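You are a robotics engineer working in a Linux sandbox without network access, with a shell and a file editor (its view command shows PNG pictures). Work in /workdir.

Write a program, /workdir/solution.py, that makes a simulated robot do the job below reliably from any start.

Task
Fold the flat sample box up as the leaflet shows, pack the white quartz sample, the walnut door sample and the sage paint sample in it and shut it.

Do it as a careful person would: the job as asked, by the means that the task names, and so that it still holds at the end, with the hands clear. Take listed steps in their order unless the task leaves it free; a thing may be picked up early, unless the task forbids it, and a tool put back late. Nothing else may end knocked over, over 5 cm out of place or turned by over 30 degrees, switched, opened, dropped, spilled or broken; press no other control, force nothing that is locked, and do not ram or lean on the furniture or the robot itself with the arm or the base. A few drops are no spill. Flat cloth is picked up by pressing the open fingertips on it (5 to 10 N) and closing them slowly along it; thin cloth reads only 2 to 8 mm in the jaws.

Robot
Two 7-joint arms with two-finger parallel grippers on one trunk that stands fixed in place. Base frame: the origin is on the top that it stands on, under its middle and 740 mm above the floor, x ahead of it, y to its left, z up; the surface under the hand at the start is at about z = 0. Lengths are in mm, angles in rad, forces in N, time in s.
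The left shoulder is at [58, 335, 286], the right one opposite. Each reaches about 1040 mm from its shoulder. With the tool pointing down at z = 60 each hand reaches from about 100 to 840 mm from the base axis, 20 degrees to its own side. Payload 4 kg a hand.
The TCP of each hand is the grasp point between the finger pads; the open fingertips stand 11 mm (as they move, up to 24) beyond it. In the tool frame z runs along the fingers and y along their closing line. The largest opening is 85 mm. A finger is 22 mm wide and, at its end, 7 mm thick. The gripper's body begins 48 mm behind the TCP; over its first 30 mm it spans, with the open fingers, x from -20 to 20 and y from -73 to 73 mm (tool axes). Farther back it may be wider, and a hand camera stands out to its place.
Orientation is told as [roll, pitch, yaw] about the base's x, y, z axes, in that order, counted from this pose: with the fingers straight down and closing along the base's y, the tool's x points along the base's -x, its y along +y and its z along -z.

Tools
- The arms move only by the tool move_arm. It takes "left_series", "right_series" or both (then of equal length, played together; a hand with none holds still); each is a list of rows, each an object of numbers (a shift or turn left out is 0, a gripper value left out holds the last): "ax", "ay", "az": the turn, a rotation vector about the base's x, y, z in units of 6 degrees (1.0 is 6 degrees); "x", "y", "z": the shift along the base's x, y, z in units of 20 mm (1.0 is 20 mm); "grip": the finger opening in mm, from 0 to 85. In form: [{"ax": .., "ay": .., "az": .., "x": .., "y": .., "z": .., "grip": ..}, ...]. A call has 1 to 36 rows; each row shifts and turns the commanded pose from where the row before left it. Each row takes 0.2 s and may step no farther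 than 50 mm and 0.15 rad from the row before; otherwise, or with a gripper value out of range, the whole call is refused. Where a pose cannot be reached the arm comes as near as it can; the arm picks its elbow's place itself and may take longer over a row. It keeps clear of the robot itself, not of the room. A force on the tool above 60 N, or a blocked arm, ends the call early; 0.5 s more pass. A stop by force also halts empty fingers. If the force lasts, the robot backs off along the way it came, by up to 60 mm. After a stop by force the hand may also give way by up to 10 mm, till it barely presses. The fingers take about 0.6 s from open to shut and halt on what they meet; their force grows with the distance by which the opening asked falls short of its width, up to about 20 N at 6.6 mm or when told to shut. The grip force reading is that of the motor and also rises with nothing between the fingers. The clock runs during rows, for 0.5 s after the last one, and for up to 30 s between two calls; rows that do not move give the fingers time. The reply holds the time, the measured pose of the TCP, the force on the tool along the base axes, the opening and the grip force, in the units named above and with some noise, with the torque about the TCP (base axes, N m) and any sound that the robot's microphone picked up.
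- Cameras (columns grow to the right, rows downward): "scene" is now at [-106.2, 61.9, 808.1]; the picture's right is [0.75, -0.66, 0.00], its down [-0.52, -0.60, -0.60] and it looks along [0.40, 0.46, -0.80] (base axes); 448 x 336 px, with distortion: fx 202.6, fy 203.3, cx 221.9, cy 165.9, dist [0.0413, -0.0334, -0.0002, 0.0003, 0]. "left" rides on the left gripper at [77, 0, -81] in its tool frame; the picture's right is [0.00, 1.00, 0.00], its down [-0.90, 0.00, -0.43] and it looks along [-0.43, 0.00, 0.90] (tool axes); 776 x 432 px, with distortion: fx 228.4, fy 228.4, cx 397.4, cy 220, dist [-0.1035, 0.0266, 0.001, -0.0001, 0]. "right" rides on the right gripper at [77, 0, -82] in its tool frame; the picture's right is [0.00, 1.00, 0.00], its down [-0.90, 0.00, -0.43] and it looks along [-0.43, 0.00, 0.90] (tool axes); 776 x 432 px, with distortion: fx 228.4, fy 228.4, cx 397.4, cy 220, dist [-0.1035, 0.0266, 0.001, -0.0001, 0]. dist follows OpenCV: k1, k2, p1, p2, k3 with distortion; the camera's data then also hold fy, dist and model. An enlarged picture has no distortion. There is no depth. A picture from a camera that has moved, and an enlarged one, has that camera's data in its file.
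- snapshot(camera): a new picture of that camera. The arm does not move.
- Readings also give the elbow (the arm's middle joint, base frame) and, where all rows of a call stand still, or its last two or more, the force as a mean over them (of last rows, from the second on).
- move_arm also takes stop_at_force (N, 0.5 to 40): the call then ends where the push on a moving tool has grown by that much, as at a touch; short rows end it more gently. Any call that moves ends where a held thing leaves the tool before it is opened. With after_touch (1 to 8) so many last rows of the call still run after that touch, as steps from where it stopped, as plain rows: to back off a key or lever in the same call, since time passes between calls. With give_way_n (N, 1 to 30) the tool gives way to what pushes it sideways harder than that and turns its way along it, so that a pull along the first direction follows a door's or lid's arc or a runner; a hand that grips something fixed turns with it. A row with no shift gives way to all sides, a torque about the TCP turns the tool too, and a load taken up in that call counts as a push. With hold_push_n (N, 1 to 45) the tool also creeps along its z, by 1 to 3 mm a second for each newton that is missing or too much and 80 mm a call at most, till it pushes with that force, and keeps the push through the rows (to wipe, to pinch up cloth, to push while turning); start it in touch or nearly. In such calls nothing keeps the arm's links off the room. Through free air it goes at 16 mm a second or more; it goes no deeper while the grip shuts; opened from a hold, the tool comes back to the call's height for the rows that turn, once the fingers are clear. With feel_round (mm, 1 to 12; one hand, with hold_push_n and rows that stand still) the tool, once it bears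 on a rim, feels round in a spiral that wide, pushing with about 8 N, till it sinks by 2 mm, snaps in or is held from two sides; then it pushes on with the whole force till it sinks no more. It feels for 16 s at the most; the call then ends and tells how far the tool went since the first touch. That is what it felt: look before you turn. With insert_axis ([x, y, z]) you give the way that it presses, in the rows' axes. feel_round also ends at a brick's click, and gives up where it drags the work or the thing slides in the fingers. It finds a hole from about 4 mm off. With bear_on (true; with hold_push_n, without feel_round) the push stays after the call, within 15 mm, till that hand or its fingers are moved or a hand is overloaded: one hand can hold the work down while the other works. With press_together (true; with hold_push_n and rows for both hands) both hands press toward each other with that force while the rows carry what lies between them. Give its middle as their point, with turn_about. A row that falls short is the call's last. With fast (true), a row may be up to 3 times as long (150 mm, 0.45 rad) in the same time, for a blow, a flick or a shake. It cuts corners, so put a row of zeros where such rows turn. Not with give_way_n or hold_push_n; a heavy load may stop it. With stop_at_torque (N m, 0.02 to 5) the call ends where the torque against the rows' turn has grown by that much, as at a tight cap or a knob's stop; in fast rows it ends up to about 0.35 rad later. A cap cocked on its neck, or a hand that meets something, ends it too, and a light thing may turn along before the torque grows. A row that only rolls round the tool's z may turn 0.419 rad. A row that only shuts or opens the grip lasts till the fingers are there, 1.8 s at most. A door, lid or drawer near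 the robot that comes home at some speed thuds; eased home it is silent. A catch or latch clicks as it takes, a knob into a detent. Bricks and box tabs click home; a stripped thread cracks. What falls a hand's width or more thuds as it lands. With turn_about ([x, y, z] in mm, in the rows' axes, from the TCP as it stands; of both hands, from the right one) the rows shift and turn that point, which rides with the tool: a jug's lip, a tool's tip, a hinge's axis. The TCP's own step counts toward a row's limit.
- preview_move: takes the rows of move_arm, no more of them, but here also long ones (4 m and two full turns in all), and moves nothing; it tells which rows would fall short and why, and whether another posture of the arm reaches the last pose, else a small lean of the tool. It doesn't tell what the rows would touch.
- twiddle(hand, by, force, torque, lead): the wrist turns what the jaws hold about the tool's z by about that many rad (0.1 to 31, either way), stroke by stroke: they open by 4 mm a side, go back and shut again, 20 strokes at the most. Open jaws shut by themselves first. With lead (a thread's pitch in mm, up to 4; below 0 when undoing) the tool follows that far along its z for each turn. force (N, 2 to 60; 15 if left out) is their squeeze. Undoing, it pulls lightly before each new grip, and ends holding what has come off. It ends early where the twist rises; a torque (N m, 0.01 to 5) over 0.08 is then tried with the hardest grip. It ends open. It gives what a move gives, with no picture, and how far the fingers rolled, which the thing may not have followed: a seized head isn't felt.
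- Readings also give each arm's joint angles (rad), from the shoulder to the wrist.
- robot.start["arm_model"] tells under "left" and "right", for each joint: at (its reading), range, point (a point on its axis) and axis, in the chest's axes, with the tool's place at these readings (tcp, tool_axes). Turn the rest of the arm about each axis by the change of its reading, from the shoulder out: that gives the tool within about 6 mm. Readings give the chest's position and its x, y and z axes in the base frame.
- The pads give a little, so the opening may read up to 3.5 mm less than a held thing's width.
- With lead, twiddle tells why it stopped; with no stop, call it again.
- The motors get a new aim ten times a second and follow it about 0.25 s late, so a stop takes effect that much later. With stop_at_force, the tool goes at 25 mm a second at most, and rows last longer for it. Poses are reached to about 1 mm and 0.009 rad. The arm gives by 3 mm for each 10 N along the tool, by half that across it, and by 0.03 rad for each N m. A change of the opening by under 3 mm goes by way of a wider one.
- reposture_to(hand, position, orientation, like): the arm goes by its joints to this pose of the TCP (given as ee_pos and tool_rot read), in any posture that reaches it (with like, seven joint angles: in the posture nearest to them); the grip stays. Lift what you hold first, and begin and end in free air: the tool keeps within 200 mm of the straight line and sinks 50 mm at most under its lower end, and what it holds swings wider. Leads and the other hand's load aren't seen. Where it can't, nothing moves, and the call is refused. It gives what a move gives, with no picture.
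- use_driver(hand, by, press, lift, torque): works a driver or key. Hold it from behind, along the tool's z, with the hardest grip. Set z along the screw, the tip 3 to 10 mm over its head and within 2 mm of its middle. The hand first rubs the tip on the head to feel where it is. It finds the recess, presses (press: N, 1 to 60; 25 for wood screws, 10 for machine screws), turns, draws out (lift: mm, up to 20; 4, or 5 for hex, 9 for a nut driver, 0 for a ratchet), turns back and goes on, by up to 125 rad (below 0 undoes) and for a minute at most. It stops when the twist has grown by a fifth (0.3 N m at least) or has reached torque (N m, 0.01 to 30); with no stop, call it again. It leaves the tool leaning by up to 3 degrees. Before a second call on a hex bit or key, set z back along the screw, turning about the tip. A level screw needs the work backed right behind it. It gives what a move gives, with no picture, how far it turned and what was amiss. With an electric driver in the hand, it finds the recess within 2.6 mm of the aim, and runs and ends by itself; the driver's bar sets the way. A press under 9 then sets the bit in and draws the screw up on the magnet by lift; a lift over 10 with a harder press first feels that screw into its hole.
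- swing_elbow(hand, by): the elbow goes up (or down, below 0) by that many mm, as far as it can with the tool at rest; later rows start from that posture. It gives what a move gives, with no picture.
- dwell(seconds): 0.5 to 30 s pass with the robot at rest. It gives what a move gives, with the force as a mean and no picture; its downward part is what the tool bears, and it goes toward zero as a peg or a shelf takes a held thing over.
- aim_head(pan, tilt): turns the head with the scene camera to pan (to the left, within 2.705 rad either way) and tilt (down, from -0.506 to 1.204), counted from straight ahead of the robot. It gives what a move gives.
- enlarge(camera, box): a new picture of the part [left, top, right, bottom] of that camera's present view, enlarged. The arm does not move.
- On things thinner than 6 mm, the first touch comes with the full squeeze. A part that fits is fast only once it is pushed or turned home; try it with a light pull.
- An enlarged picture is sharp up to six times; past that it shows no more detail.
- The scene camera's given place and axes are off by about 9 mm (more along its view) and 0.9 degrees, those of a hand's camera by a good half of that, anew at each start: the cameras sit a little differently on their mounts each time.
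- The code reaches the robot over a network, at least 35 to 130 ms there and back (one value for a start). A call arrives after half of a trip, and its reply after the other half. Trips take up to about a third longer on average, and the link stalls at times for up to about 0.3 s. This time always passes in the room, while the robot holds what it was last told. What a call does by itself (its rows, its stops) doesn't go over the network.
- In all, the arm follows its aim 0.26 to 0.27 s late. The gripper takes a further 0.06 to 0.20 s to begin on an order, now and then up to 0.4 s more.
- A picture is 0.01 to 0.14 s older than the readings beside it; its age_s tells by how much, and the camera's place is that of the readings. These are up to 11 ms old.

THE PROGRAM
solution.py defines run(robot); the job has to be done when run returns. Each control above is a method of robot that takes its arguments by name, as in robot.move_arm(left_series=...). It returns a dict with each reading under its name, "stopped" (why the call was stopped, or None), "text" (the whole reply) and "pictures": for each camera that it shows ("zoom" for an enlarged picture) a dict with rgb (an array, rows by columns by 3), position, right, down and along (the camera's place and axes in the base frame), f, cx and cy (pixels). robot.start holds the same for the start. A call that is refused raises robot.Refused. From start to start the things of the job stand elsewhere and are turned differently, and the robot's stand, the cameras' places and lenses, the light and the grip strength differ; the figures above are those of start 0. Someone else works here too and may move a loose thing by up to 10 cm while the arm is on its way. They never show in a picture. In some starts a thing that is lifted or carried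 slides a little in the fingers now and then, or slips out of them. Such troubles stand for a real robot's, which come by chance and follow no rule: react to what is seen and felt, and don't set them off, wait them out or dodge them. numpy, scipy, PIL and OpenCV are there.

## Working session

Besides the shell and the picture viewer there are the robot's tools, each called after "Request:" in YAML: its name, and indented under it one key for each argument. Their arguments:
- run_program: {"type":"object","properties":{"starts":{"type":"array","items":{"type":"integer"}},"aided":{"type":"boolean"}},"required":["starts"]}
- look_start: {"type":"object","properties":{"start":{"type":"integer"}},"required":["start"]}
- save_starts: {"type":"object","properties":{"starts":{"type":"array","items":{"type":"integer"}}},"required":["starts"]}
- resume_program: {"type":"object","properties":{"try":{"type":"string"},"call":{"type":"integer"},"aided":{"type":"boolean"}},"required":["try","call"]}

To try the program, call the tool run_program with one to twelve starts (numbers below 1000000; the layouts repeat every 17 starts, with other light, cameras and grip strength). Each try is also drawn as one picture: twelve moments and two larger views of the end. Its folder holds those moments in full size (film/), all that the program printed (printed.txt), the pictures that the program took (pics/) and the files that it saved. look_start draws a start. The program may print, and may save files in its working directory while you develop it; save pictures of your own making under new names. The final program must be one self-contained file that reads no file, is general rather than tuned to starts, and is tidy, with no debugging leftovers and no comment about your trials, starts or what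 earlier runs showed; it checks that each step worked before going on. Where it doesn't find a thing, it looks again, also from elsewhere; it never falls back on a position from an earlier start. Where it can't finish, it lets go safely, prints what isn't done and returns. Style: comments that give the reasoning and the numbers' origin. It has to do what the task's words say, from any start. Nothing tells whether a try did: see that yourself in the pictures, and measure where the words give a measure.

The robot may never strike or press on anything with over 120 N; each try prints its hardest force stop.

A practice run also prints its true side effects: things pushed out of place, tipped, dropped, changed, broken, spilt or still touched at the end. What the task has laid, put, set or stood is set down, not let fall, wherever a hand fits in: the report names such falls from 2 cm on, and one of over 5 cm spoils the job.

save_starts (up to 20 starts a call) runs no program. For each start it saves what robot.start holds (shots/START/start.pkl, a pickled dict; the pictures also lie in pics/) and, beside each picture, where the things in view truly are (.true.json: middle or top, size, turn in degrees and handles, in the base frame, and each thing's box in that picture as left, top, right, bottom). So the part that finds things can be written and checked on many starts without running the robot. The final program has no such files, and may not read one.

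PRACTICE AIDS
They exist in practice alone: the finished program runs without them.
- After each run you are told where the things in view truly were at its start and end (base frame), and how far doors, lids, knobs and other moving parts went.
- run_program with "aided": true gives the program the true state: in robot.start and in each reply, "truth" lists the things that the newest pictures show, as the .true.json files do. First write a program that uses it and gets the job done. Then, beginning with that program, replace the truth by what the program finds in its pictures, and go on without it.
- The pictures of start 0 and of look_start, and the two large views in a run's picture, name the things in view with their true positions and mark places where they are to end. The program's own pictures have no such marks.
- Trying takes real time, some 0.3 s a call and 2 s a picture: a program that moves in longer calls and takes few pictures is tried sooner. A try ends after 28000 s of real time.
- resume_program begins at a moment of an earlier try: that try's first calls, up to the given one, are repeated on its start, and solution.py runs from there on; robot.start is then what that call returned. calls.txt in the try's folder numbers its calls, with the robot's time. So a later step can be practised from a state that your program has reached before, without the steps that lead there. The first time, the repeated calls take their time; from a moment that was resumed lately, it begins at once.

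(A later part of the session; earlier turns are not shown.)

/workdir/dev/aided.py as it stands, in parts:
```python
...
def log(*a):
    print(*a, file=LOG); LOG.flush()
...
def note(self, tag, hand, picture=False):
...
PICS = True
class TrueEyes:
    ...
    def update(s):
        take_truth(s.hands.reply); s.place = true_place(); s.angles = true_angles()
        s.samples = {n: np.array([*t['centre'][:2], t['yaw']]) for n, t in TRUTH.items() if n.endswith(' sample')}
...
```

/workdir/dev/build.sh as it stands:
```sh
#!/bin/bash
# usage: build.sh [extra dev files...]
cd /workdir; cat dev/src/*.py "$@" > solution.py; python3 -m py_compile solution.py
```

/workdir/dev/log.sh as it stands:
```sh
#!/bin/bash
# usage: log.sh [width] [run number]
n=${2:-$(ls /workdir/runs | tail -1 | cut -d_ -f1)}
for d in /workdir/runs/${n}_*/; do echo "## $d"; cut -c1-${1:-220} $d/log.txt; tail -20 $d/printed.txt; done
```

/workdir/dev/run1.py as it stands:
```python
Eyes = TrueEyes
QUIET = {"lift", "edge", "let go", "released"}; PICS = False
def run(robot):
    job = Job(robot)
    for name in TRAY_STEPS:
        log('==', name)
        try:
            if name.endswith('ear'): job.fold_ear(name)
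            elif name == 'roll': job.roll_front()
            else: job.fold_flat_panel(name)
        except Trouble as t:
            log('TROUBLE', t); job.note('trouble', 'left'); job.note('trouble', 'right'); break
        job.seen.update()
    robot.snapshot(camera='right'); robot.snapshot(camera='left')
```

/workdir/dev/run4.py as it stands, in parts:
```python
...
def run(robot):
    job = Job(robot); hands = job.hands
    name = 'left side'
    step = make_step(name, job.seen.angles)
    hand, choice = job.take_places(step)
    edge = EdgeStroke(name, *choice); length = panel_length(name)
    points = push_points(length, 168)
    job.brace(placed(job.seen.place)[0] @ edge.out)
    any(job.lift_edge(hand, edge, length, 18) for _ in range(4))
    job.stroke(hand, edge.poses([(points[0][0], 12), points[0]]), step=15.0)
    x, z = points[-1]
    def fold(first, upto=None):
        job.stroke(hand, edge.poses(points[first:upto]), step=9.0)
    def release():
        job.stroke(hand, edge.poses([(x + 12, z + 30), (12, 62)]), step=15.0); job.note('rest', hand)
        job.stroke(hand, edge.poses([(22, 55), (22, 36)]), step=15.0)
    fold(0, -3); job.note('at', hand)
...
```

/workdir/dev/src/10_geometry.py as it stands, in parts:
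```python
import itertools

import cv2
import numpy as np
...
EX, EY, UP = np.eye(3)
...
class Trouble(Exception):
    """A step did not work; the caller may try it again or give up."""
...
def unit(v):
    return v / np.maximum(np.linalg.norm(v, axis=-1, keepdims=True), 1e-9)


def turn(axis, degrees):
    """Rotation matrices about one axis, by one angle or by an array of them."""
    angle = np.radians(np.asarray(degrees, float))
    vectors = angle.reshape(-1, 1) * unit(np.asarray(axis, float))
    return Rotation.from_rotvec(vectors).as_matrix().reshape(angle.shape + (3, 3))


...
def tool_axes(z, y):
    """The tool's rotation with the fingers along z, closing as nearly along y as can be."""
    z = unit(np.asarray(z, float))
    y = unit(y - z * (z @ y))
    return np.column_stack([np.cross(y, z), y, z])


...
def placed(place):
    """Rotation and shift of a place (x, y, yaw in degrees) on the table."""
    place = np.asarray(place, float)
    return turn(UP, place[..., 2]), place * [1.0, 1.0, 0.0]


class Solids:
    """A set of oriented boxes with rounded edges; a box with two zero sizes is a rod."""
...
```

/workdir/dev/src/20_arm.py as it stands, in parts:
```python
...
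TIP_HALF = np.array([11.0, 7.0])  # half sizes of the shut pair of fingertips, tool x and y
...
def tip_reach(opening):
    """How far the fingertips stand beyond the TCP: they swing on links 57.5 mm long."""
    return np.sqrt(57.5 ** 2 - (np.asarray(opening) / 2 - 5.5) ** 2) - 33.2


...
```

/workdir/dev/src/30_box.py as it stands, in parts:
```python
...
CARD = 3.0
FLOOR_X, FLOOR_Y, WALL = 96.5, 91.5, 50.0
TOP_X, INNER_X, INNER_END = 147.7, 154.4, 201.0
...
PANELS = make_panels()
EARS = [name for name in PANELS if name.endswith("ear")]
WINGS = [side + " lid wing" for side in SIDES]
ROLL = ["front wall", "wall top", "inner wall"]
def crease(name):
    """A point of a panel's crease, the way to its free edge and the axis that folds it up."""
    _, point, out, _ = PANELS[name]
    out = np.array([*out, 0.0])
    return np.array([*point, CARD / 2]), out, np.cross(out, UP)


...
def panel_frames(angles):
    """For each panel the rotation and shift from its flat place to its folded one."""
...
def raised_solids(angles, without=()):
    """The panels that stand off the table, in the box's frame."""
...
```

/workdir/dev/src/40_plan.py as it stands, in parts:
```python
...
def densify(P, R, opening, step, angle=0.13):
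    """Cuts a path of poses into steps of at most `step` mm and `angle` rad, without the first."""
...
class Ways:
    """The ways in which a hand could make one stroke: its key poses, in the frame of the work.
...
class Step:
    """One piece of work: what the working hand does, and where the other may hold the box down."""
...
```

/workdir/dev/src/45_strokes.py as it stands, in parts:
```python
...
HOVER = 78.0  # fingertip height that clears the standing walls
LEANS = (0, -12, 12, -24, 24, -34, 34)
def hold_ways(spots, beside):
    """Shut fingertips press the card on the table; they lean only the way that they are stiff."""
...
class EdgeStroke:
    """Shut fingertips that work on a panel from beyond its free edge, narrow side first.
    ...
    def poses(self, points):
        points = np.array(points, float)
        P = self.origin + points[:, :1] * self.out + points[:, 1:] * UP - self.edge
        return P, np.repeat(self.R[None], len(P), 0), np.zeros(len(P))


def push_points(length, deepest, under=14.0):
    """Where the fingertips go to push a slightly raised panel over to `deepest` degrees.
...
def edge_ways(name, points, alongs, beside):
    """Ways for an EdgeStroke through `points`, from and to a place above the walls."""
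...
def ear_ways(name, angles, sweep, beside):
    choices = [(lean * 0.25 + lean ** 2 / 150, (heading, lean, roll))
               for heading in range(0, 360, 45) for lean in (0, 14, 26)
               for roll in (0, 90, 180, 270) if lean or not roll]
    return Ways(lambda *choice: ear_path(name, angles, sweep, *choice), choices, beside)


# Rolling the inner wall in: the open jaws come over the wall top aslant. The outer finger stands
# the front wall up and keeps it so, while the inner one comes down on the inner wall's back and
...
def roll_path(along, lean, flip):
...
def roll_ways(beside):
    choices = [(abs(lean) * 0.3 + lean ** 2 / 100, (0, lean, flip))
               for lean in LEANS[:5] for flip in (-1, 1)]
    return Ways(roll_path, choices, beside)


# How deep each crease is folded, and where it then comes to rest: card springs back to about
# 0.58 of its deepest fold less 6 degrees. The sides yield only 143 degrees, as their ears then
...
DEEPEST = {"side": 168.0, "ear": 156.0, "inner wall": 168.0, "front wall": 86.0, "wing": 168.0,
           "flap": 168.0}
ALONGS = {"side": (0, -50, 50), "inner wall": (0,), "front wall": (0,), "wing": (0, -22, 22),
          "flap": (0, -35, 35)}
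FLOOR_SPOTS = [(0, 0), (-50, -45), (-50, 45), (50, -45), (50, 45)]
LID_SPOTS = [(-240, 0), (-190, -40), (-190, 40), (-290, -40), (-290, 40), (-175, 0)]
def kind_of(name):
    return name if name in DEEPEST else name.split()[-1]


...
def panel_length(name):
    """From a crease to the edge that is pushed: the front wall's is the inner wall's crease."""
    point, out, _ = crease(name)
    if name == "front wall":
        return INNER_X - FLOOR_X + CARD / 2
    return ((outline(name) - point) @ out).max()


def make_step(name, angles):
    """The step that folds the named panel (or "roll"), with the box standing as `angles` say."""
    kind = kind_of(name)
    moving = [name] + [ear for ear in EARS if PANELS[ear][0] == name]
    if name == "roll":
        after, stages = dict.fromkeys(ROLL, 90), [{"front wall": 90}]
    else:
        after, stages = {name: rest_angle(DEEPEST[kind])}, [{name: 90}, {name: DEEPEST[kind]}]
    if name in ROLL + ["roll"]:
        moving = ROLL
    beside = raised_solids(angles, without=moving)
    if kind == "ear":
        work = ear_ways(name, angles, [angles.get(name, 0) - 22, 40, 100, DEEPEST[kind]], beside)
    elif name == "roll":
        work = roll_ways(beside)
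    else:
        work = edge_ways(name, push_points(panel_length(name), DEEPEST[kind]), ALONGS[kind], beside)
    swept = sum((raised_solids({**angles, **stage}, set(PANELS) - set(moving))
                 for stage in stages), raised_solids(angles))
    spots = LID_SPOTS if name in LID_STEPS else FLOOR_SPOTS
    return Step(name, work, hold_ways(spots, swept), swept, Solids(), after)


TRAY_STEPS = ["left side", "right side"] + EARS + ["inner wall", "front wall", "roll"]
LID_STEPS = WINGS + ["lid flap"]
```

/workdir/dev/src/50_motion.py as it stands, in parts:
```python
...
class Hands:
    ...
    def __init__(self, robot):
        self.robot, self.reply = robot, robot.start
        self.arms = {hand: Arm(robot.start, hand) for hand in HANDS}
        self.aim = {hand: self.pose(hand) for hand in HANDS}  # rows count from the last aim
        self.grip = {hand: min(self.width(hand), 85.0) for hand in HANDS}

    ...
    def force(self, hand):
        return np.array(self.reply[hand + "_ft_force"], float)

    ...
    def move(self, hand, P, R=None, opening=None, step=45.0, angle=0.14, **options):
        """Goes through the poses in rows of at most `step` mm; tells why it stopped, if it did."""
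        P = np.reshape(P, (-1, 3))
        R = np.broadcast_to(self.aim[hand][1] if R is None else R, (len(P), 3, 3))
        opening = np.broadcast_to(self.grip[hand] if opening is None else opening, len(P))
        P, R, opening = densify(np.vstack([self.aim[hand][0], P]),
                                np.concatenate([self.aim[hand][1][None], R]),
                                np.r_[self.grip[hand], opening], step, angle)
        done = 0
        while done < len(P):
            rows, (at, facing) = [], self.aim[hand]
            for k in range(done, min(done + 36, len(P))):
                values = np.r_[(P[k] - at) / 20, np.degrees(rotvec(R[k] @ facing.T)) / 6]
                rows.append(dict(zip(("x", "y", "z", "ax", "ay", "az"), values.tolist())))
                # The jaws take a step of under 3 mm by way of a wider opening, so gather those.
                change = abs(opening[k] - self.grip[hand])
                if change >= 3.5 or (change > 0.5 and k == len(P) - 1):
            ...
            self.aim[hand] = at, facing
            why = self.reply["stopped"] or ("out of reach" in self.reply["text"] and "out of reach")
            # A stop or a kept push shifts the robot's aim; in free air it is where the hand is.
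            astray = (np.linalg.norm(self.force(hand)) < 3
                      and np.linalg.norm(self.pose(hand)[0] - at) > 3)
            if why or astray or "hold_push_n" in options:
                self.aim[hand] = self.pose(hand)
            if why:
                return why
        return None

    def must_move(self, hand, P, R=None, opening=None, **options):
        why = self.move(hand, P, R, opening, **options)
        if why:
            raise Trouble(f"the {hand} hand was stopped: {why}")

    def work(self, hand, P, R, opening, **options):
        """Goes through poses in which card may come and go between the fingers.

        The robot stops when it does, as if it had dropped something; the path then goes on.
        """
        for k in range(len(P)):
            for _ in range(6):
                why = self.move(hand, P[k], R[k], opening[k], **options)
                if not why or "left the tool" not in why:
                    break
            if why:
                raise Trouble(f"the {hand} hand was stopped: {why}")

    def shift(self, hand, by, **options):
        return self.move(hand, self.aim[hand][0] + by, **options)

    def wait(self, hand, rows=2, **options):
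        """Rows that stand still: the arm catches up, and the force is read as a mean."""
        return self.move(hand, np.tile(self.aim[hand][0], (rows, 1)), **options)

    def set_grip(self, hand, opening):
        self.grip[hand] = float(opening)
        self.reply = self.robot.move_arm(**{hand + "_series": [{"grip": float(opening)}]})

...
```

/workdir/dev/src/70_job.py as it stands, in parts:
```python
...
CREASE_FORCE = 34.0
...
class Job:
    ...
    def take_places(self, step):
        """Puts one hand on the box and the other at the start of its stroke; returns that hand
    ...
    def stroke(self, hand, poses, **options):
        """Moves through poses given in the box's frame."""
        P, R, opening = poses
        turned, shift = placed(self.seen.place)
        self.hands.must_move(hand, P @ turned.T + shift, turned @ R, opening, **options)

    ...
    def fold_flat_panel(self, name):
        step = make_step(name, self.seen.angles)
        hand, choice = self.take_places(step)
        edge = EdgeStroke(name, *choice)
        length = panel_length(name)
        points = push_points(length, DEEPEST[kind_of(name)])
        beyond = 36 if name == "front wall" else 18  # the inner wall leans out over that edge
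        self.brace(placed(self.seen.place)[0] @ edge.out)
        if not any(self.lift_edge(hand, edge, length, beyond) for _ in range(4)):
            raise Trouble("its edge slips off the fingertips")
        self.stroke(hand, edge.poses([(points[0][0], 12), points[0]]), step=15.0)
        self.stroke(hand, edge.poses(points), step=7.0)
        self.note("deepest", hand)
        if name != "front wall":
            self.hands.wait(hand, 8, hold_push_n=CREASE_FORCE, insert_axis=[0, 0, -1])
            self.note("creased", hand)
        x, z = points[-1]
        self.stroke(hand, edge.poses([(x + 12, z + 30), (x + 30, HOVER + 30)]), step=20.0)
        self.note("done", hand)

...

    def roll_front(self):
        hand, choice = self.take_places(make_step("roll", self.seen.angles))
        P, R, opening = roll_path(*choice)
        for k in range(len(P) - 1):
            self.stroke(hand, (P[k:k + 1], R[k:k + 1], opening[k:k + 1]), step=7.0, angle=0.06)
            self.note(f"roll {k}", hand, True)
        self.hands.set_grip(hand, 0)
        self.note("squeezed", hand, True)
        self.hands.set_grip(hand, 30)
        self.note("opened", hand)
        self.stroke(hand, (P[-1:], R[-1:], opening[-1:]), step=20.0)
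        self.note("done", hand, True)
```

```bash
cd /workdir; dev/log.sh 240
```

```text
## /workdir/runs/032_start9/
   44 at r tip=-49,-76,30 e=1,0,3 F=0,-3,3 w=0 oF=-1,10,44  ls=134 box=[312. 362.  18.]t0
   46 rest r tip=-50,-115,63 e=0,0,0 F=0,0,-1 w=0 oF=-1,10,44  ls=67
   55 held 3 r tip=-50,-75,27 e=0,0,1 F=-1,-4,4 w=0 oF=0,9,43  lbe=-4 lfe=-4 ls=136
   56 rest r tip=-51,-115,63 e=0,0,-1 F=-1,1,0 w=0 oF=0,9,45  lbe=-1 lfe=-1 ls=79
   72 held 10 r tip=-50,-76,28 e=0,0,1 F=-1,-4,4 w=0 oF=0,9,44  lbe=-4 lfe=-4 ls=136
   74 rest r tip=-51,-115,62 e=-1,0,-2 F=0,0,-1 w=0 oF=0,9,44  lbe=-1 lfe=-1 ls=81
  109 held 30 r tip=-50,-76,28 e=0,-1,1 F=-1,-4,5 w=0 oF=0,7,45  lbe=-3 lfe=-3 ls=136 box=[312. 362.  17.]t0
  111 rest r tip=-51,-114,62 e=0,0,-1 F=0,0,1 w=0 oF=0,8,44  lbe=-1 lfe=-1 ls=81
  117 pressed r tip=-50,-67,14 e=0,0,0 F=-9,-13,33 w=0 oF=0,7,44  lbe=-76 lfe=-79 ls=162
  126 held 34 8 r tip=-50,-66,14 e=0,0,0 F=-8,-14,34 w=0 oF=0,7,44  
dwell [ -3.8 -15.8  33.9]
  128 rest r tip=-51,-116,42 e=0,0,0 F=0,0,0 w=0 oF=0,8,44  lbe=-43 lfe=-45 ls=96
  135 pressed r tip=-49,-67,13 e=0,0,0 F=-12,-19,45 w=0 oF=0,7,42  lbe=-76 lfe=-79 ls=162
  155 held 45 20 r tip=-49,-67,13 e=0,0,0 F=-11,-17,44 w=0 oF=1,9,43  box=[313. 362.  17.]t0
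dwell [ -5.1 -19.6  43.6]
  157 rest r tip=-52,-116,34 e=0,0,0 F=0,-1,0 w=0 oF=1,8,43  lbe=-43 lfe=-45 ls=97
  179 20 s later r tip=-50,-125,38 e=0,0,0 F=-1,0,0 w=0 oF=1,8,44  
  183 reverse 22 r tip=-51,-91,41 e=-1,11,4 F=1,15,0 w=0 oF=-2,-1,45  lbe=-40 lfe=-41 ls=78 rs=1 box=[313. 357.  17.]t1
  185 rest r tip=-50,-61,72 e=0,-1,0 F=0,1,1 w=0 oF=-3,-3,42  ls=83 box=[313. 357.  17.]t0
  190 reverse 36 r tip=-51,-95,38 e=-1,20,15 F=3,24,11 w=0 oF=-4,-8,45  lbe=-36 lfe=-38 ls=77 box=[314. 353.  18.]t1
  192 rest r tip=-50,-61,72 e=0,0,1 F=0,0,-1 w=0 oF=-4,-9,43  lfe=-37 ls=82 box=[314. 353.  18.]t0
  197 reverse 44 r tip=-50,-97,34 e=0,27,20 F=1,30,16 w=0 oF=-5,-15,44  lbe=-33 lfe=-35 ls=79 box=[314. 350.  18.]t0
  200 rest r tip=-50,-61,73 e=0,-1,1 F=0,1,0 w=0 oF=-5,-13,43  lbe=-34 ls=82
```

```bash
cd /workdir
python3 - <<'EOF'
p='dev/src/45_strokes.py'; s=open(p).read()
s=s.replace('''# How deep each crease''','''# Seating the roll: the open hand stands askew along the front wall. Its lower fingertip (these
# points) holds the wall upright from outside, while the higher one presses the wall top down.
SEAT_PATH = np.array([(166, 80), (160, 31), (138, 33), (120, 39), (109.5, 43), (109.5, 32),
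                      (109.5, 80)], float)


def seat_path(side, flip):
    across = unit(np.array([-0.175, side, 0.25]))
    R = tool_axes(across * across[2] - UP, flip * across)
    lower = np.insert(SEAT_PATH, 1, -44.0 * side, axis=1)
    return (lower + 46 * across - tip_reach(85) * R[:, 2], np.repeat(R[None], len(lower), 0),
            np.full(len(lower), 85.0))


def seat_ways():
    return Ways(seat_path, [(0, (side, flip)) for side in (-1, 1) for flip in (-1, 1)])


# How deep each crease''')
s=s.replace('''    if name == "roll":
        after,''','''    if name in ("roll", "seat"):
        after,''')
s=s.replace('''ROLL + ["roll"]:''','''ROLL + ["roll", "seat"]:''')
s=s.replace('''        work = roll_ways(beside)
''','''        work = roll_ways(beside)
    elif name == "seat":
        work = seat_ways()
''')
s=s.replace('''"front wall", "roll"]''','''"front wall", "roll", "seat"]''')
open(p,'w').write(s)
p='dev/src/70_job.py'; s=open(p).read()
s=s.replace("self.hands.wait(hand, 8, hold_push_n=CREASE_FORCE","self.hands.wait(hand, 26, hold_push_n=CREASE_FORCE")
s=s.replace("self.hands.must_move(hand, P @ turned.T + shift, turned @ R, opening, **options)","self.hands.must_move(hand, P @ turned.T + shift, turned @ R, opening, **options)")
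a=s.index('    def roll_front')
s=s[:a]+'''    def in_room(self, poses):
        turned, shift = placed(self.seen.place)
        return poses[0] @ turned.T + shift, turned @ poses[1], poses[2]

    def roll_front(self):
        hands = self.hands
        hand, choice = self.take_places(make_step("roll", self.seen.angles))
        P, R, opening = self.in_room(roll_path(*choice))
        hands.work(hand, P[:2], R[:2], opening[:2], step=20.0)
        for k in range(2, len(P) - 1):
            hands.work(hand, P[k:k + 1], R[k:k + 1], opening[k:k + 1], step=8.0, angle=0.07)
            self.note(f"roll {k}", hand)
        hands.set_grip(hand, 0)
        self.note("squeezed", hand)
        hands.work(hand, [P[-2] - 14 * UP], R[-1:], [0], step=2.0)
        self.note("dragged", hand)
        hands.wait(hand, 12)
        self.note("held", hand)
        hands.set_grip(hand, 24)
        hands.work(hand, P[-1:], R[-1:], opening[-1:], step=20.0)
        self.note("done", hand)

    def seat_roll(self):
        hands = self.hands
        hand, choice = self.take_places(make_step("seat", self.seen.angles))
        P, R, opening = self.in_room(seat_path(*choice))
        hands.work(hand, P[:2], R[:2], opening[:2], step=20.0)
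        hands.work(hand, P[2:5], R[2:5], opening[2:5], step=8.0)
        self.note("upright", hand)
        for k in range(9):
            hands.work(hand, [hands.aim[hand][0] - 3.5 * UP], R[:1], opening[:1], step=2.0)
            self.note(f"press {k}", hand)
            if hands.force(hand)[2] > 42:
                break
        hands.wait(hand, 12)
        self.note("held", hand)
        hands.work(hand, P[-1:], R[-1:], opening[-1:], step=8.0)
        self.note("done", hand)
'''
open(p,'w').write(s)
p='dev/run1.py'; s=open(p).read()
s=s.replace("            else: job.fold_flat","            elif name == 'seat': job.seat_roll()\n            else: job.fold_flat")
open(p,'w').write(s)
EOF
dev/build.sh dev/truthroom.py dev/aided.py dev/run1.py
```

```text
(no output)
```

Request:
run_program:
  starts: [9]
  aided: true

```text
start 9: the simulator could not run this start; take another
```

```bash
cd /workdir; dev/log.sh 200
```

```text
## /workdir/runs/033_start9/
== left side
   44 deepest r tip=-49,-70,24 e=1,-3,12 F=-6,-12,18 w=0 oF=0,8,44  lbe=-22 lfe=-22 ls=146 box=[312. 363.  18.]t0
   50 creased r tip=-49,-65,14 e=0,0,0 F=-8,-12,34 w=0 oF=0,9,43  lbe=-76 lfe=-79 ls=162
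   52 done r tip=-52,-101,85 e=0,0,0 F=0,1,0 w=0 oF=1,8,44  lbe=-42 lfe=-43 ls=94
== right side
  103 deepest l tip=50,72,21 e=0,4,11 F=-4,8,25 w=0 oF=-3,-9,43  llw=0 ls=93 rbe=-21 rfe=-21 rs=145 box=[316. 363.  16.]t0
  109 creased l tip=50,67,12 e=0,0,0 F=-5,0,33 w=0 oF=-2,-9,43  rbe=-79 rfe=-79 rs=162
  111 done l tip=50,98,95 e=0,0,0 F=1,0,0 w=0 oF=-2,-9,43  rbe=-43 rfe=-43 rs=93 box=[316. 364.  16.]t0
== left front ear
  123 deepest l tip=64,-61,28 e=0,1,0 F=2,2,1 w=0 oF=-4,-1,41  lfe=172 ls=83 wt=1 box=[304. 372.  21.]t0
  125 done l tip=110,-54,79 e=0,-1,1 F=0,0,0 w=0 oF=-3,0,41  lfe=89
== left back ear
  161 deepest r tip=-63,-67,26 e=1,1,1 F=0,0,1 w=0 oF=-4,2,44  fw=0 lbe=160 box=[303. 366.  21.]t0
  163 done r tip=-109,-58,78 e=1,0,0 F=0,0,1 w=0 oF=-3,1,44  lbe=82 ls=82
== right front ear
  193 deepest l tip=64,63,25 e=0,1,0 F=1,-1,0 w=0 oF=-7,-10,42  rfe=153 rs=84 box=[305. 371.  21.]t0
  195 done l tip=111,54,78 e=0,1,0 F=0,0,0 w=0 oF=-7,-9,41  rfe=78 rs=83
== right back ear
  204 deepest l tip=-66,61,30 e=0,1,1 F=0,-2,0 w=0 oF=-6,-8,40  rbe=158 box=[306. 372.  21.]t0
  206 done l tip=-116,59,79 e=0,1,1 F=0,0,0 w=0 oF=-6,-8,42  rbe=80 rs=80
== inner wall
```

```bash
cd /workdir && ls runs/033_start9/ runs/033_start9/* | head -50; cat runs/033_start9/printed.txt | tail; tail -3 runs/033_start9/calls.txt
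```

```text
runs/033_start9/log.txt
runs/033_start9/printed.txt
runs/033_start9/solution.py

runs/033_start9/:
log.txt
pics
printed.txt
solution.py

runs/033_start9/pics:
000_left.json
000_left.png
000_right.json
000_right.png
000_scene.json
000_scene.png
005_left.json
005_left.png
012_right.json
012_right.png
042_right.json
042_right.png
049_left.json
049_left.png
075_left.json
075_left.png
086_left.json
086_left.png
095_right.json
095_right.png
106_right.json
106_right.png
113_left.json
113_left.png
119_left.json
119_left.png
126_left.json
126_left.pngtail: cannot open 'runs/033_start9/calls.txt' for reading: No such file or directory
```

```bash
cd /workdir && sed -i 's/self.hands.wait(hand, 26, hold_push_n=CREASE_FORCE/self.hands.wait(hand, 16, hold_push_n=CREASE_FORCE/' dev/src/70_job.py && sed -i 's/"released"}/"released", "deepest"}/' dev/run1.py && dev/build.sh dev/truthroom.py dev/aided.py dev/run1.py
```

```text
(no output)
```

Request:
run_program:
  starts: [9,4]
  aided: true

```text
start 9: the program ran to its end; ended at 289 s after 145 calls; force stops 1, the hardest at 63 N; side effects: sample box is still touched; sample box front is still touched; sample box inner is still touched; picture: runs/034_start9/film.png
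truly, at the start (base frame, mm): flat sample box middle [312.0, 362.0, 2.0], turned 108.0 degrees; white quartz sample middle [632.0, 616.0, 10.0], turned -45.0 degrees; flat sample box inside top [310.0, 361.0, 3.0], turned 108.0 degrees; walnut door sample middle [423.0, 663.0, 10.0], turned 16.0 degrees; sage paint sample middle [600.0, 354.0, 10.0], turned -135.0 degrees; sample box leaflet middle [364.0, 30.0, 133.0], turned -142.0 degrees; flat sample box right front ear middle [392.0, 511.0, 2.0], turned to -0.0 degrees (shut 90.0, open 0.0); flat sample box wall top middle [456.0, 408.0, 2.0], turned to -0.0 degrees (shut 90.0, open 0.0); flat sample box front wall middle [428.0, 399.0, 2.0], turned to -0.0 degrees (shut 90.0, open 0.0); flat sample box inner wall middle [483.0, 417.0, 2.0], turned to 0.0 degrees (shut 90.0, open 0.0); flat sample box right side middle [276.0, 473.0, 2.0], turned to 0.0 degrees (shut 90.0, open 0.0); flat sample box left front ear middle [465.0, 288.0, 2.0], turned to -0.0 degrees (shut 90.0, open 0.0); flat sample box left side middle [348.0, 250.0, 2.0], turned to 0.0 degrees (shut 90.0, open 0.0); flat sample box left back ear middle [233.0, 213.0, 2.0], turned to 0.0 degrees (shut 90.0, open 0.0); flat sample box right back ear middle [160.0, 435.0, 2.0], turned to 0.0 degrees (shut 90.0, open 0.0); flat sample box back wall middle [196.0, 324.0, 2.0], turned to -0.0 degrees (shut 90.0, open 0.0)
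truly, at the end (base frame, mm): flat sample box middle [316.0, 368.0, 2.0], turned 105.0 degrees; white quartz sample middle [632.0, 616.0, 10.0], turned -45.0 degrees; flat sample box inside top [315.0, 367.0, 3.0], turned 105.0 degrees; walnut door sample middle [423.0, 663.0, 10.0], turned 16.0 degrees; sage paint sample middle [600.0, 354.0, 10.0], turned -135.0 degrees; flat sample box wall top middle [409.0, 393.0, 56.0], turned to 12.8 degrees (shut 90.0, open 0.0); flat sample box inner wall middle [388.0, 387.0, 46.0], turned to 110.2 degrees (shut 90.0, open 0.0); flat sample box front wall middle [410.0, 393.0, 27.0], turned to 89.6 degrees (shut 90.0, open 0.0); flat sample box left back ear middle [239.0, 278.0, 31.0], turned to 81.3 degrees (shut 90.0, open 0.0); flat sample box left side middle [341.0, 276.0, 27.0], turned to 82.3 degrees (shut 90.0, open 0.0); flat sample box left front ear middle [424.0, 328.0, 31.0], turned to 89.5 degrees (shut 90.0, open 0.0); flat sample box back wall middle [198.0, 336.0, 2.0], turned to 0.0 degrees (shut 90.0, open 0.0); flat sample box right back ear middle [204.0, 407.0, 31.0], turned to 79.2 degrees (shut 90.0, open 0.0); flat sample box right side middle [292.0, 459.0, 27.0], turned to 82.3 degrees (shut 90.0, open 0.0); flat sample box lid middle [85.0, 305.0, 2.0], turned to -0.0 degrees (shut 90.0, open 0.0); flat sample box left lid wing middle [110.0, 201.0, 2.0], turned to 0.0 degrees (shut 90.0, open 0.0)
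truly, parts that move: flat sample box right front ear turns from 90 (shut) to 0 (open) degrees: -0 at the start, -78.9 to 152.2 on the way, 89.5 at the end; flat sample box wall top turns from 90 (shut) to 0 (open) degrees: -0 at the start, -0 to 25.1 on the way, 12.8 at the end; flat sample box front wall turns from 90 (shut) to 0 (open) degrees: -0 at the start, -0.3 to 90.7 on the way, 89.6 at the end; flat sample box inner wall turns from 90 (shut) to 0 (open) degrees: 0 at the start, 0 to 154.8 on the way, 110.2 at the end; flat sample box right side turns from 90 (shut) to 0 (open) degrees: 0 at the start, 0 to 161.4 on the way, 82.3 at the end; flat sample box left front ear turns from 90 (shut) to 0 (open) degrees: -0 at the start, -78.8 to 151.8 on the way, 89.5 at the end; flat sample box left side turns from 90 (shut) to 0 (open) degrees: 0 at the start, 0 to 161.8 on the way, 82.3 at the end; flat sample box left back ear turns from 90 (shut) to 0 (open) degrees: 0 at the start, -76.4 to 158.9 on the way, 81.3 at the end

start 4: the program ran to its end; ended at 289 s after 144 calls; force stops 0; side effects: sample box is still touched; picture: runs/034_start4/film.png
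truly, at the start (base frame, mm): flat sample box middle [317.0, 380.0, 2.0], turned 113.0 degrees; white quartz sample middle [366.0, 665.0, 10.0], turned 52.0 degrees; flat sample box inside top [316.0, 379.0, 3.0], turned 113.0 degrees; walnut door sample middle [523.0, 580.0, 10.0], turned 104.0 degrees; sage paint sample middle [668.0, 421.0, 10.0], turned 148.0 degrees; sample box leaflet middle [493.0, 70.0, 133.0], turned -131.0 degrees; flat sample box right front ear middle [383.0, 536.0, 2.0], turned to -0.0 degrees (shut 90.0, open 0.0); flat sample box front wall middle [430.0, 428.0, 2.0], turned to -0.0 degrees (shut 90.0, open 0.0); flat sample box wall top middle [456.0, 440.0, 2.0], turned to -0.0 degrees (shut 90.0, open 0.0); flat sample box right side middle [271.0, 487.0, 2.0], turned to 0.0 degrees (shut 90.0, open 0.0); flat sample box inner wall middle [482.0, 451.0, 2.0], turned to 0.0 degrees (shut 90.0, open 0.0); flat sample box left back ear middle [252.0, 224.0, 2.0], turned to 0.0 degrees (shut 90.0, open 0.0); flat sample box left side middle [364.0, 272.0, 2.0], turned to 0.0 degrees (shut 90.0, open 0.0); flat sample box left front ear middle [476.0, 321.0, 2.0], turned to -0.0 degrees (shut 90.0, open 0.0); flat sample box right back ear middle [159.0, 439.0, 2.0], turned to 0.0 degrees (shut 90.0, open 0.0); flat sample box back wall middle [205.0, 331.0, 2.0], turned to -0.0 degrees (shut 90.0, open 0.0)
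truly, at the end (base frame, mm): flat sample box middle [305.0, 383.0, 2.0], turned 111.0 degrees; white quartz sample middle [366.0, 665.0, 10.0], turned 52.0 degrees; flat sample box inside top [303.0, 383.0, 3.0], turned 111.0 degrees; walnut door sample middle [523.0, 580.0, 10.0], turned 104.0 degrees; sage paint sample middle [668.0, 421.0, 10.0], turned 148.0 degrees; flat sample box inner wall middle [445.0, 437.0, 28.0], turned to 89.0 degrees (shut 90.0, open 0.0); flat sample box wall top middle [446.0, 438.0, 2.0], turned to 10.6 degrees (shut 90.0, open 0.0); flat sample box front wall middle [419.0, 427.0, 2.0], turned to 0.0 degrees (shut 90.0, open 0.0); flat sample box left side middle [340.0, 293.0, 27.0], turned to 77.9 degrees (shut 90.0, open 0.0); flat sample box left back ear middle [238.0, 284.0, 32.0], turned to 80.2 degrees (shut 90.0, open 0.0); flat sample box left front ear middle [423.0, 355.0, 32.0], turned to 76.8 degrees (shut 90.0, open 0.0); flat sample box right front ear middle [373.0, 484.0, 33.0], turned to 77.1 degrees (shut 90.0, open 0.0); flat sample box back wall middle [191.0, 340.0, 2.0], turned to 0.0 degrees (shut 90.0, open 0.0); flat sample box right back ear middle [188.0, 413.0, 33.0], turned to 78.7 degrees (shut 90.0, open 0.0); flat sample box right side middle [270.0, 474.0, 27.0], turned to 76.8 degrees (shut 90.0, open 0.0); flat sample box lid middle [82.0, 297.0, 2.0], turned to -0.0 degrees (shut 90.0, open 0.0)
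truly, parts that move: flat sample box right front ear turns from 90 (shut) to 0 (open) degrees: -0 at the start, -78.9 to 152.9 on the way, 77.1 at the end; flat sample box front wall turns from 90 (shut) to 0 (open) degrees: -0 at the start, -0.3 to 1 on the way, 0 at the end; flat sample box wall top turns from 90 (shut) to 0 (open) degrees: -0 at the start, -0 to 25.1 on the way, 10.6 at the end; flat sample box right side turns from 90 (shut) to 0 (open) degrees: 0 at the start, 0 to 161.5 on the way, 76.8 at the end; flat sample box inner wall turns from 90 (shut) to 0 (open) degrees: 0 at the start, 0 to 154.8 on the way, 89 at the end; flat sample box left back ear turns from 90 (shut) to 0 (open) degrees: 0 at the start, -78.9 to 158.6 on the way, 80.2 at the end; flat sample box left side turns from 90 (shut) to 0 (open) degrees: 0 at the start, 0 to 161.9 on the way, 77.9 at the end; flat sample box left front ear turns from 90 (shut) to 0 (open) degrees: -0 at the start, -78.8 to 152.3 on the way, 76.8 at the end
```

```bash
cd /workdir; dev/log.sh 200
```

```text
## /workdir/runs/034_start4/
== left side
   60 creased r tip=-49,-67,13 e=0,0,0 F=-11,-13,33 w=0 oF=0,10,43  lbe=-79 lfe=-79 ls=162 box=[318. 380.  23.]t0
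   62 done r tip=-50,-99,83 e=0,0,0 F=0,0,0 w=0 oF=0,10,43  lbe=-42 lfe=-42 ls=91
== right side
  110 creased l tip=50,67,13 e=0,0,0 F=-5,0,33 w=0 oF=-2,-9,44  llw=0 ls=90 rbe=-79 rfe=-79 rs=162 box=[322. 383.  21.]t0
  112 done l tip=49,99,94 e=0,0,0 F=1,0,0 w=0 oF=-2,-9,44  rbe=-41 rfe=-41 rs=90
== left front ear
  149 done l tip=105,-55,78 e=0,0,0 F=0,0,0 w=0 oF=-7,-7,41  lbe=-41 lfe=77 ls=83 rs=89 wt=0 box=[321. 389.  21.]t0
== left back ear
  179 done r tip=-110,-58,78 e=-1,0,0 F=0,0,0 w=0 oF=-5,1,42  fw=0 lbe=80 ls=79 box=[320. 382.  21.]t0
== right front ear
  206 done l tip=110,55,78 e=0,0,0 F=0,1,1 w=0 oF=-7,-8,42  rbe=-40 rfe=77 rs=83 box=[323. 389.  21.]t0
== right back ear
  220 done l tip=-117,60,77 e=0,1,-1 F=0,0,-1 w=0 oF=-7,-7,43  rbe=79 rs=77 box=[324. 390.  21.]t0
== inner wall
  254 creased l tip=135,0,5 e=0,0,0 F=-6,1,34 w=0 oF=-7,-1,42  iw=155 wt=25 box=[323. 391.  21.]t0
  256 done l tip=162,0,93 e=0,0,0 F=0,0,0 w=0 oF=-6,-2,43  fw=0 iw=89 ls=78 wt=11
== front wall
TROUBLE its edge slips off the fingertips
  289 trouble l tip=148,-1,0 e=-1,-1,0 F=-1,-1,0 w=0 oF=0,0,0  box=[305. 383.  21.]t0
  289 trouble r tip=-50,-45,6 e=0,0,0 F=0,0,0 w=0 oF=-1,-1,0  
## /workdir/runs/034_start9/
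== left side
   49 creased r tip=-49,-63,14 e=0,0,0 F=-8,-10,35 w=0 oF=0,10,40  lbe=-76 lfe=-79 ls=162 box=[312. 363.  17.]t0
   50 done r tip=-53,-102,85 e=0,0,0 F=0,0,0 w=0 oF=0,9,42  lbe=-40 lfe=-41 ls=90 box=[312. 362.  17.]t0
== right side
  107 creased l tip=50,66,12 e=0,0,0 F=-3,-2,33 w=0 oF=-2,-9,44  llw=0 rbe=-79 rfe=-79 rs=161 box=[317. 363.  15.]t0
  109 done l tip=50,99,95 e=0,0,0 F=0,1,-1 w=0 oF=-2,-10,44  rbe=-41 rfe=-41 rs=90
== left front ear
  125 done l tip=111,-54,79 e=0,1,1 F=1,0,-1 w=0 oF=-1,-8,44  lfe=77 ls=83 box=[317. 364.  15.]t0
== left back ear
  163 done r tip=-110,-59,77 e=0,-1,0 F=0,-1,0 w=0 oF=-5,2,44  lbe=82 ls=80 box=[314. 360.  15.]t0
== right front ear
  189 done l tip=110,54,78 e=0,-1,0 F=0,0,0 w=0 oF=-6,-8,42  lbe=81 rfe=77 rs=83 wt=0 box=[317. 366.  15.]t0
== right back ear
  203 done l tip=-116,59,78 e=0,0,0 F=1,1,0 w=0 oF=-5,-6,41  rbe=79 rs=78 box=[317. 367.  15.]t0
== inner wall
  240 creased l tip=134,0,5 e=0,0,0 F=-6,2,33 w=0 oF=-7,-4,44  iw=155 wt=25 box=[317. 368.  15.]t0
  242 done l tip=163,1,93 e=0,0,0 F=0,0,0 w=0 oF=-8,-4,44  fw=0 iw=89 ls=78 rs=77 wt=11
== front wall
  271 done l tip=144,0,108 e=2,0,0 F=0,0,0 w=0 oF=-6,-1,44  fw=39 iw=84 rs=78 wt=10 box=[316. 368.  15.]t0
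== roll
  280 roll 2 l tip=95,0,53 e=1,0,1 F=-1,0,0 w=80 oF=-7,-1,44  fw=45
  282 roll 3 l tip=67,0,73 e=1,0,1 F=3,-1,-2 w=80 oF=-7,-1,44  fw=89 lfe=89 rfe=89
  284 roll 4 l tip=85,0,58 e=1,0,2 F=3,1,0 w=34 oF=-7,0,44  iw=81 lfe=90 rfe=90 wt=9
  285 roll 5 l tip=85,0,51 e=1,0,3 F=1,1,7 w=27 oF=-6,0,44  fw=91 iw=86 lfe=92 ls=79 rfe=92 rs=79 wt=10 box=[317. 368.  15.]t0
  287 roll 6 l tip=87,0,51 e=1,0,12 F=-2,-1,27 w=24 oF=-6,-1,43  fw=90 iw=96 lfe=90 ls=80 rfe=90 rs=80
  288 roll 7 l tip=87,0,50 e=-1,0,17 F=-10,2,46 w=23 oF=-6,0,44  iw=103 ls=81 rs=81 wt=12
TROUBLE the left hand was stopped: stopped in row 2 (left hand): the force on the tool passed its limit at 63 N (the readings are from after the stop); the commanded pose is now the measured one
  289 trouble l tip=87,0,47 e=0,0,0 F=0,-1,5 w=22 oF=-1,-2,3 ['stopped in row 2 (left hand): the force on the tool passed its limit at 63 N (the readings are from after the '] iw=109 ls=82 rs=82 wt=13
  289 trouble r tip=-49,-45,3 e=0,0,1 F=-1,-2,3 w=0 oF=0,-1,5 ['stopped in row 2 (left hand): the force on the tool passed its limit at 63 N (the readings are from after the '] 
```

```bash
cd /workdir && for d in runs/034_start9 runs/034_start4; do ls -l --time-style=full-iso $d $d/pics | awk '{print substr($7,1,8), $9}' | grep -v json | tr '\n' ';' ; echo; done; grep snapshot runs/034_start9/calls.txt | tr '\n' ';'
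```

```text
 ; ;00:00:00 calls.txt;22:22:06 film;00:00:00 film.png;22:21:36 log.txt;22:21:39 pics;22:16:16 printed.txt;22:16:15 solution.py; ; ; ;00:00:00 000_left.png;00:00:00 000_right.png;00:00:00 000_scene.png;00:00:00 005_left.png;00:00:00 012_right.png;00:00:00 041_right.png;00:00:00 048_left.png;00:00:00 075_left.png;00:00:00 084_left.png;00:00:00 092_right.png;00:00:00 100_right.png;00:00:00 107_left.png;00:00:00 115_left.png;00:00:00 122_left.png;00:00:00 143_left.png;00:00:00 164_left.png;00:00:00 175_right.png;00:00:00 176_left.png;
 ; ;00:00:00 calls.txt;22:21:54 film;00:00:00 film.png;22:21:28 log.txt;22:21:31 pics;22:16:14 printed.txt;22:16:12 solution.py; ; ; ;00:00:00 000_left.png;00:00:00 000_right.png;00:00:00 000_scene.png;00:00:00 004_left.png;00:00:00 014_right.png;00:00:00 044_right.png;00:00:00 052_left.png;00:00:00 079_right.png;00:00:00 088_left.png;00:00:00 098_left.png;00:00:00 105_right.png;00:00:00 113_right.png;00:00:00 121_left.png;00:00:00 128_left.png;00:00:00 135_left.png;00:00:00 155_left.png;00:00:00 175_right.png;00:00:00 176_left.png;
4 7.2 s snapshot;10 17.1 s snapshot;33 66.2 s snapshot;39 75.5 s snapshot;59 116.2 s snapshot;66 134.2 s snapshot;72 154.5 s snapshot;79 166.7 s snapshot;85 180.5 s snapshot;91 194.9 s snapshot;97 208.9 s snapshot;115 242.8 s snapshot;134 276.8 s snapshot;144 289.2 s snapshot;145 289.4 s snapshot;
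```

```bash
cd /workdir && python3 - <<'EOF'
p='dev/src/45_strokes.py'; s=open(p).read()
a=s.index('# Rolling the inner wall in'); b=s.index('# Seating the roll')
s=s[:a]+'''def stand_path(name, along, lean, flip):
    """The side of the shut fingers pushes a side wall from outside to just past the upright."""
    return EdgeStroke(name, along, lean, flip).poses(
        [(24, HOVER), (24, 30), (-5, 30), (14, 34), (14, HOVER)])


def stand_ways(name, beside):
    choices = [(abs(lean) * 0.2 + lean ** 2 / 150 + abs(along) * 0.04, (name, along, lean, flip))
               for along in (0, -55, 55) for lean in LEANS for flip in (-1, 1)]
    return Ways(stand_path, choices, beside)


def jaw_poses(lines, lean, flip):
    """Poses of jaws that close across the front wall, leaning along it by `lean`.

    Each line: the outer fingertip's place (out from the front crease, height), the tool's tilt
    outward and the opening.
    """
    P, R = [], []
    for x, z, tilt, opening in lines:
        upright = turn(EY, tilt) @ tool_axes(-UP, flip * EX)
        middle = np.array([FLOOR_X + x, 0, z]) - opening / 2 * flip * upright[:, 1]
        leaning = upright @ turn(EY, lean * flip)
        P.append(middle - TIP_HALF[0] * abs(np.sin(np.radians(lean))) * upright[:, 2] / 2
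                 - tip_reach(opening) * leaning[:, 2])
        R.append(leaning)
    return np.array(P), np.array(R), np.array(lines, float)[:, 3]


def jaw_ways(lines, beside):
    choices = [(abs(lean) * 0.3 + lean ** 2 / 100, (lean, flip))
               for lean in LEANS[:5] for flip in (-1, 1)]
    return Ways(lambda *choice: jaw_poses(lines, *choice), choices, beside)


def inner_wall_line(angles):
    """The inner wall's crease and its free edge, each as (out from the front crease, height)."""
    R, t = panel_frames(angles)["inner wall"]
    ends = np.array([(INNER_X, 0, CARD / 2), (INNER_END, 0, CARD / 2)]) @ R.T + t
    return ends[:, [0, 2]] - [FLOOR_X, 0]


def raise_lines(angles):
    """The jaws take the upright inner wall and lift the front wall by it, round its crease."""
    def line(wall, tilt, opening, above=0.0):
        root = inner_wall_line({**angles, "front wall": wall})[0]
        sine, cosine = np.sin(np.radians(tilt)), np.cos(np.radians(tilt))
        tip = root + (22 + above) * np.array([sine, cosine]) + opening / 2 * np.array([cosine, -sine])
        return *tip, tilt, opening

    start = angles.get("front wall", 0)
    arc = zip(np.linspace(start, 62, 7), np.linspace(-8, -30, 7))
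    return ([line(start, -8, 34, 50), line(start, -8, 34)] + [line(*a, 0) for a in arc]
            + [line(62, -30, 60), line(50, -30, 60, 40)])


def roll_lines(angles):
    """The open jaws come over the wall top aslant. The outer finger stands the front wall up and
    keeps it so, while the inner one comes down on the inner wall's back and takes it round."""
    root, edge = inner_wall_line(angles)
    across, along = np.array([0.766, -0.643]), np.array([0.643, 0.766])  # at a tilt of 40 degrees
    tip = (root + edge) / 2 + 40 * across
    tip = tip + along * (max(root[1] - 18, 10) - tip[1]) / along[1]
    return [(*(tip + 80 * along), 40, 80), (*tip, 40, 80), (26, 26, 40, 80), (0, 46, 40, 80),
            (0, 46, 40, 33), (0, 42, 25, 27), (0, 37, 10, 22), (0.5, 32, 0, 16), (1.5, 24, 0, 10),
            (11.5, HOVER + 5, 0, 30)]


'''+s[b:]
a=s.index('def make_step')
s=s[:a]+'''def make_step(kind, name, angles):
    """A step of this kind on the named panel, with the box standing as `angles` say."""
    moving = ROLL if name in ROLL else [name] + [ear for ear in EARS if PANELS[ear][0] == name]
    beside = raised_solids(angles, without=moving)
    stages = [{name: 90}]
    if kind in ("crease", "ear"):
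        deepest = DEEPEST[kind_of(name)]
        stages.append({name: deepest})
    if kind == "crease":
        work = edge_ways(name, push_points(panel_length(name), deepest), ALONGS[kind_of(name)], beside)
    elif kind == "ear":
        work = ear_ways(name, angles, [angles.get(name, 0) - 22, 40, 100, deepest], beside)
    elif kind == "stand":
        work = stand_ways(name, beside)
    elif kind == "raise":
        work = jaw_ways(raise_lines(angles), beside)
    elif kind == "roll":
        work = jaw_ways(roll_lines(angles), beside)
    else:
        work = seat_ways()
    swept = sum((raised_solids({**angles, **stage}, set(PANELS) - set(moving))
                 for stage in stages), raised_solids(angles))
    spots = LID_SPOTS if name in LID_STEPS else FLOOR_SPOTS
    return Step(name, work, hold_ways(spots, swept), swept, Solids(), None)


TRAY_STEPS = [("crease", "left side"), ("crease", "right side"), ("ear", "right back ear"),
              ("ear", "right front ear"), ("stand", "right side"), ("ear", "left front ear"),
              ("ear", "left back ear"), ("stand", "left side"), ("crease", "inner wall"),
              ("raise", "front wall"), ("roll", "front wall"), ("seat", "front wall")]
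LID_STEPS = WINGS + ["lid flap"]
'''
open(p,'w').write(s)

p='dev/src/70_job.py'; s=open(p).read()
s=s.replace('''        step = make_step(name, self.seen.angles)
        hand, choice = self.take_places(step)
        edge =''','''        hand, choice = self.take_places(make_step("crease", name, self.seen.angles))
        edge =''')
s=s.replace('''        step = make_step(name, self.seen.angles)
        hand, choice = self.take_places(step)
        angles =''','''        hand, choice = self.take_places(make_step("ear", name, self.seen.angles))
        angles =''')
s=s.replace('''        beyond = 36 if name == "front wall" else 18  # the inner wall leans out over that edge
''','').replace("length, beyond) for _","length, 18) for _")
s=s.replace('''        if name != "front wall":
            self.hands.wait(hand, 16, hold_push_n=CREASE_FORCE, insert_axis=[0, 0, -1])
            self.note("creased", hand)
''','''        self.hands.wait(hand, 17, hold_push_n=CREASE_FORCE, insert_axis=[0, 0, -1])
        self.note("creased", hand)
''')
s=s.replace('''    def roll_front(self):
        hands = self.hands
        hand, choice = self.take_places(make_step("roll", self.seen.angles))
        P, R, opening = self.in_room(roll_path(*choice))
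''','''    def stand_side(self, name):
        hand, choice = self.take_places(make_step("stand", name, self.seen.angles))
        P, R, opening = self.in_room(stand_path(*choice))
        self.hands.must_move(hand, P[:2], R[:2], 0, step=25.0)
        self.hands.must_move(hand, P[2], step=8.0)
        self.note("pushed", hand)
        self.hands.must_move(hand, P[3:], step=20.0)
        self.note("done", hand)

    def raise_front(self, name):
        hands = self.hands
        hand, choice = self.take_places(make_step("raise", name, self.seen.angles))
        P, R, opening = self.in_room(jaw_poses(raise_lines(self.seen.angles), *choice))
        hands.work(hand, P[:2], R[:2], opening[:2], step=20.0)
        hands.work(hand, P[2:3], R[2:3], opening[2:3])
        self.note("pinched", hand)
        hands.work(hand, P[3:-2], R[3:-2], opening[3:-2], step=6.0)
        self.note("raised", hand)
        hands.work(hand, P[-2:], R[-2:], opening[-2:], step=20.0)
        self.note("done", hand)

    def roll_front(self, name):
        hands = self.hands
        hand, choice = self.take_places(make_step("roll", name, self.seen.angles))
        P, R, opening = self.in_room(jaw_poses(roll_lines(self.seen.angles), *choice))
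''')
s=s.replace('''    def seat_roll(self):''','''    def seat_roll(self, name):''').replace('make_step("seat", self','make_step("seat", name, self')
s=s.replace('''    def in_room(self''','''    def do(self, kind, name):
        {"crease": self.fold_flat_panel, "ear": self.fold_ear, "stand": self.stand_side,
         "raise": self.raise_front, "roll": self.roll_front, "seat": self.seat_roll}[kind](name)

    def in_room(self''')
open(p,'w').write(s)

p='dev/src/50_motion.py'; s=open(p).read()
a=s.index('        for k in range(len(P)):\n            for _ in range(6)'); b=s.index('    def shift(')
s=s[:a]+'''        for _ in range(8):
            why = self.move(hand, P, R, opening, **options)
            if not why:
                return
            if "left the tool" not in why:
                break
            P, R, opening = P[self.passed:], R[self.passed:], opening[self.passed:]
        raise Trouble(f"the {hand} hand was stopped: {why}")

'''+s[b:]
s=s.replace('''        P, R, opening = densify(np.vstack([self.aim[hand][0], P]),
                                np.concatenate([self.aim[hand][1][None], R]),
                                np.r_[self.grip[hand], opening], step, angle)
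''','''        keys = (np.vstack([self.aim[hand][0], P]), np.concatenate([self.aim[hand][1][None], R]))
        numbers = densify(*keys, np.arange(len(P) + 1), step, angle)[2]
        P, R, opening = densify(*keys, np.r_[self.grip[hand], opening], step, angle)
''')
s=s.replace('''            if why:
                return why
        return None
''','''            if why:
                row = re.search(r"in row (\\d+)", why)
                at_row = done - len(rows) + (int(row.group(1)) - 1 if row else 0)
                self.passed = int(np.ceil(numbers[min(at_row, len(P) - 1)] - 1e-6)) - 1
                self.grip[hand] = float(opening[min(at_row, len(P) - 1)])
                return why
        return None
''')
s=s.replace('''        self.grip = {hand: min(''','''        self.passed = 0  # how many of its poses the last stopped move had passed
        self.grip = {hand: min(''')
open(p,'w').write(s)
s=open('dev/src/10_geometry.py').read().replace('import itertools\n','import itertools\nimport re\n'); open('dev/src/10_geometry.py','w').write(s)
EOF
cat > dev/run1.py <<'EOF'
Eyes = TrueEyes
QUIET = {"lift", "edge", "let go", "released", "deepest", "creased"}; PICS = False
def run(robot):
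    job = Job(robot)
    for kind, name in TRAY_STEPS:
        log('==', kind, name)
        try:
            job.do(kind, name)
        except Trouble as t:
            log('TROUBLE', t); job.note('trouble', 'left'); job.note('trouble', 'right'); break
        job.seen.update()
    robot.snapshot(camera='right'); robot.snapshot(camera='left')
EOF
dev/build.sh dev/truthroom.py dev/aided.py dev/run1.py; cat dev/t_plan.py
```

```text
import pickle, glob, time, json, sys
exec(''.join(open(f).read() for f in sorted(glob.glob('/workdir/dev/src/[1-4]*.py')))+open('/workdir/dev/truthroom.py').read())
np.set_printoptions(suppress=True, precision=1, linewidth=200)
t=time.time(); angles={}; steps=[]
for n in TRAY_STEPS+LID_STEPS:
    s=make_step(n,angles); angles={**angles,**s.after}; steps.append(s); print(n,len(s.work.cost),len(s.hold.cost))
print(time.time()-t)
for k in [0,1,2,3,4,5,6,7,8,9,10,11,12,14,15,16]:
    st=pickle.load(open(f'shots/{k}/start.pkl','rb'))
    T={}
    for c in ('scene','left','right'):
        for x in json.load(open(f'shots/{k}/pics/000_{c}.true.json'))['things']: T[x['name']]=x
    arms={h:Arm(st,h) for h in HANDS}; room,_,_=truth_room(T)
    b=T['flat sample box']; place=np.array([*b['centre'][:2],b['yaw']-90]); t=time.time()
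    out=[]
    for s in steps:
        p=s.pairs(arms,place,room)
        out.append(f"{p[0][1][0]}{p[0][0]:3.0f}" if p else ' -- ')
    print(f'{k:2d}',place,' '.join(out), round(time.time()-t,1))
```

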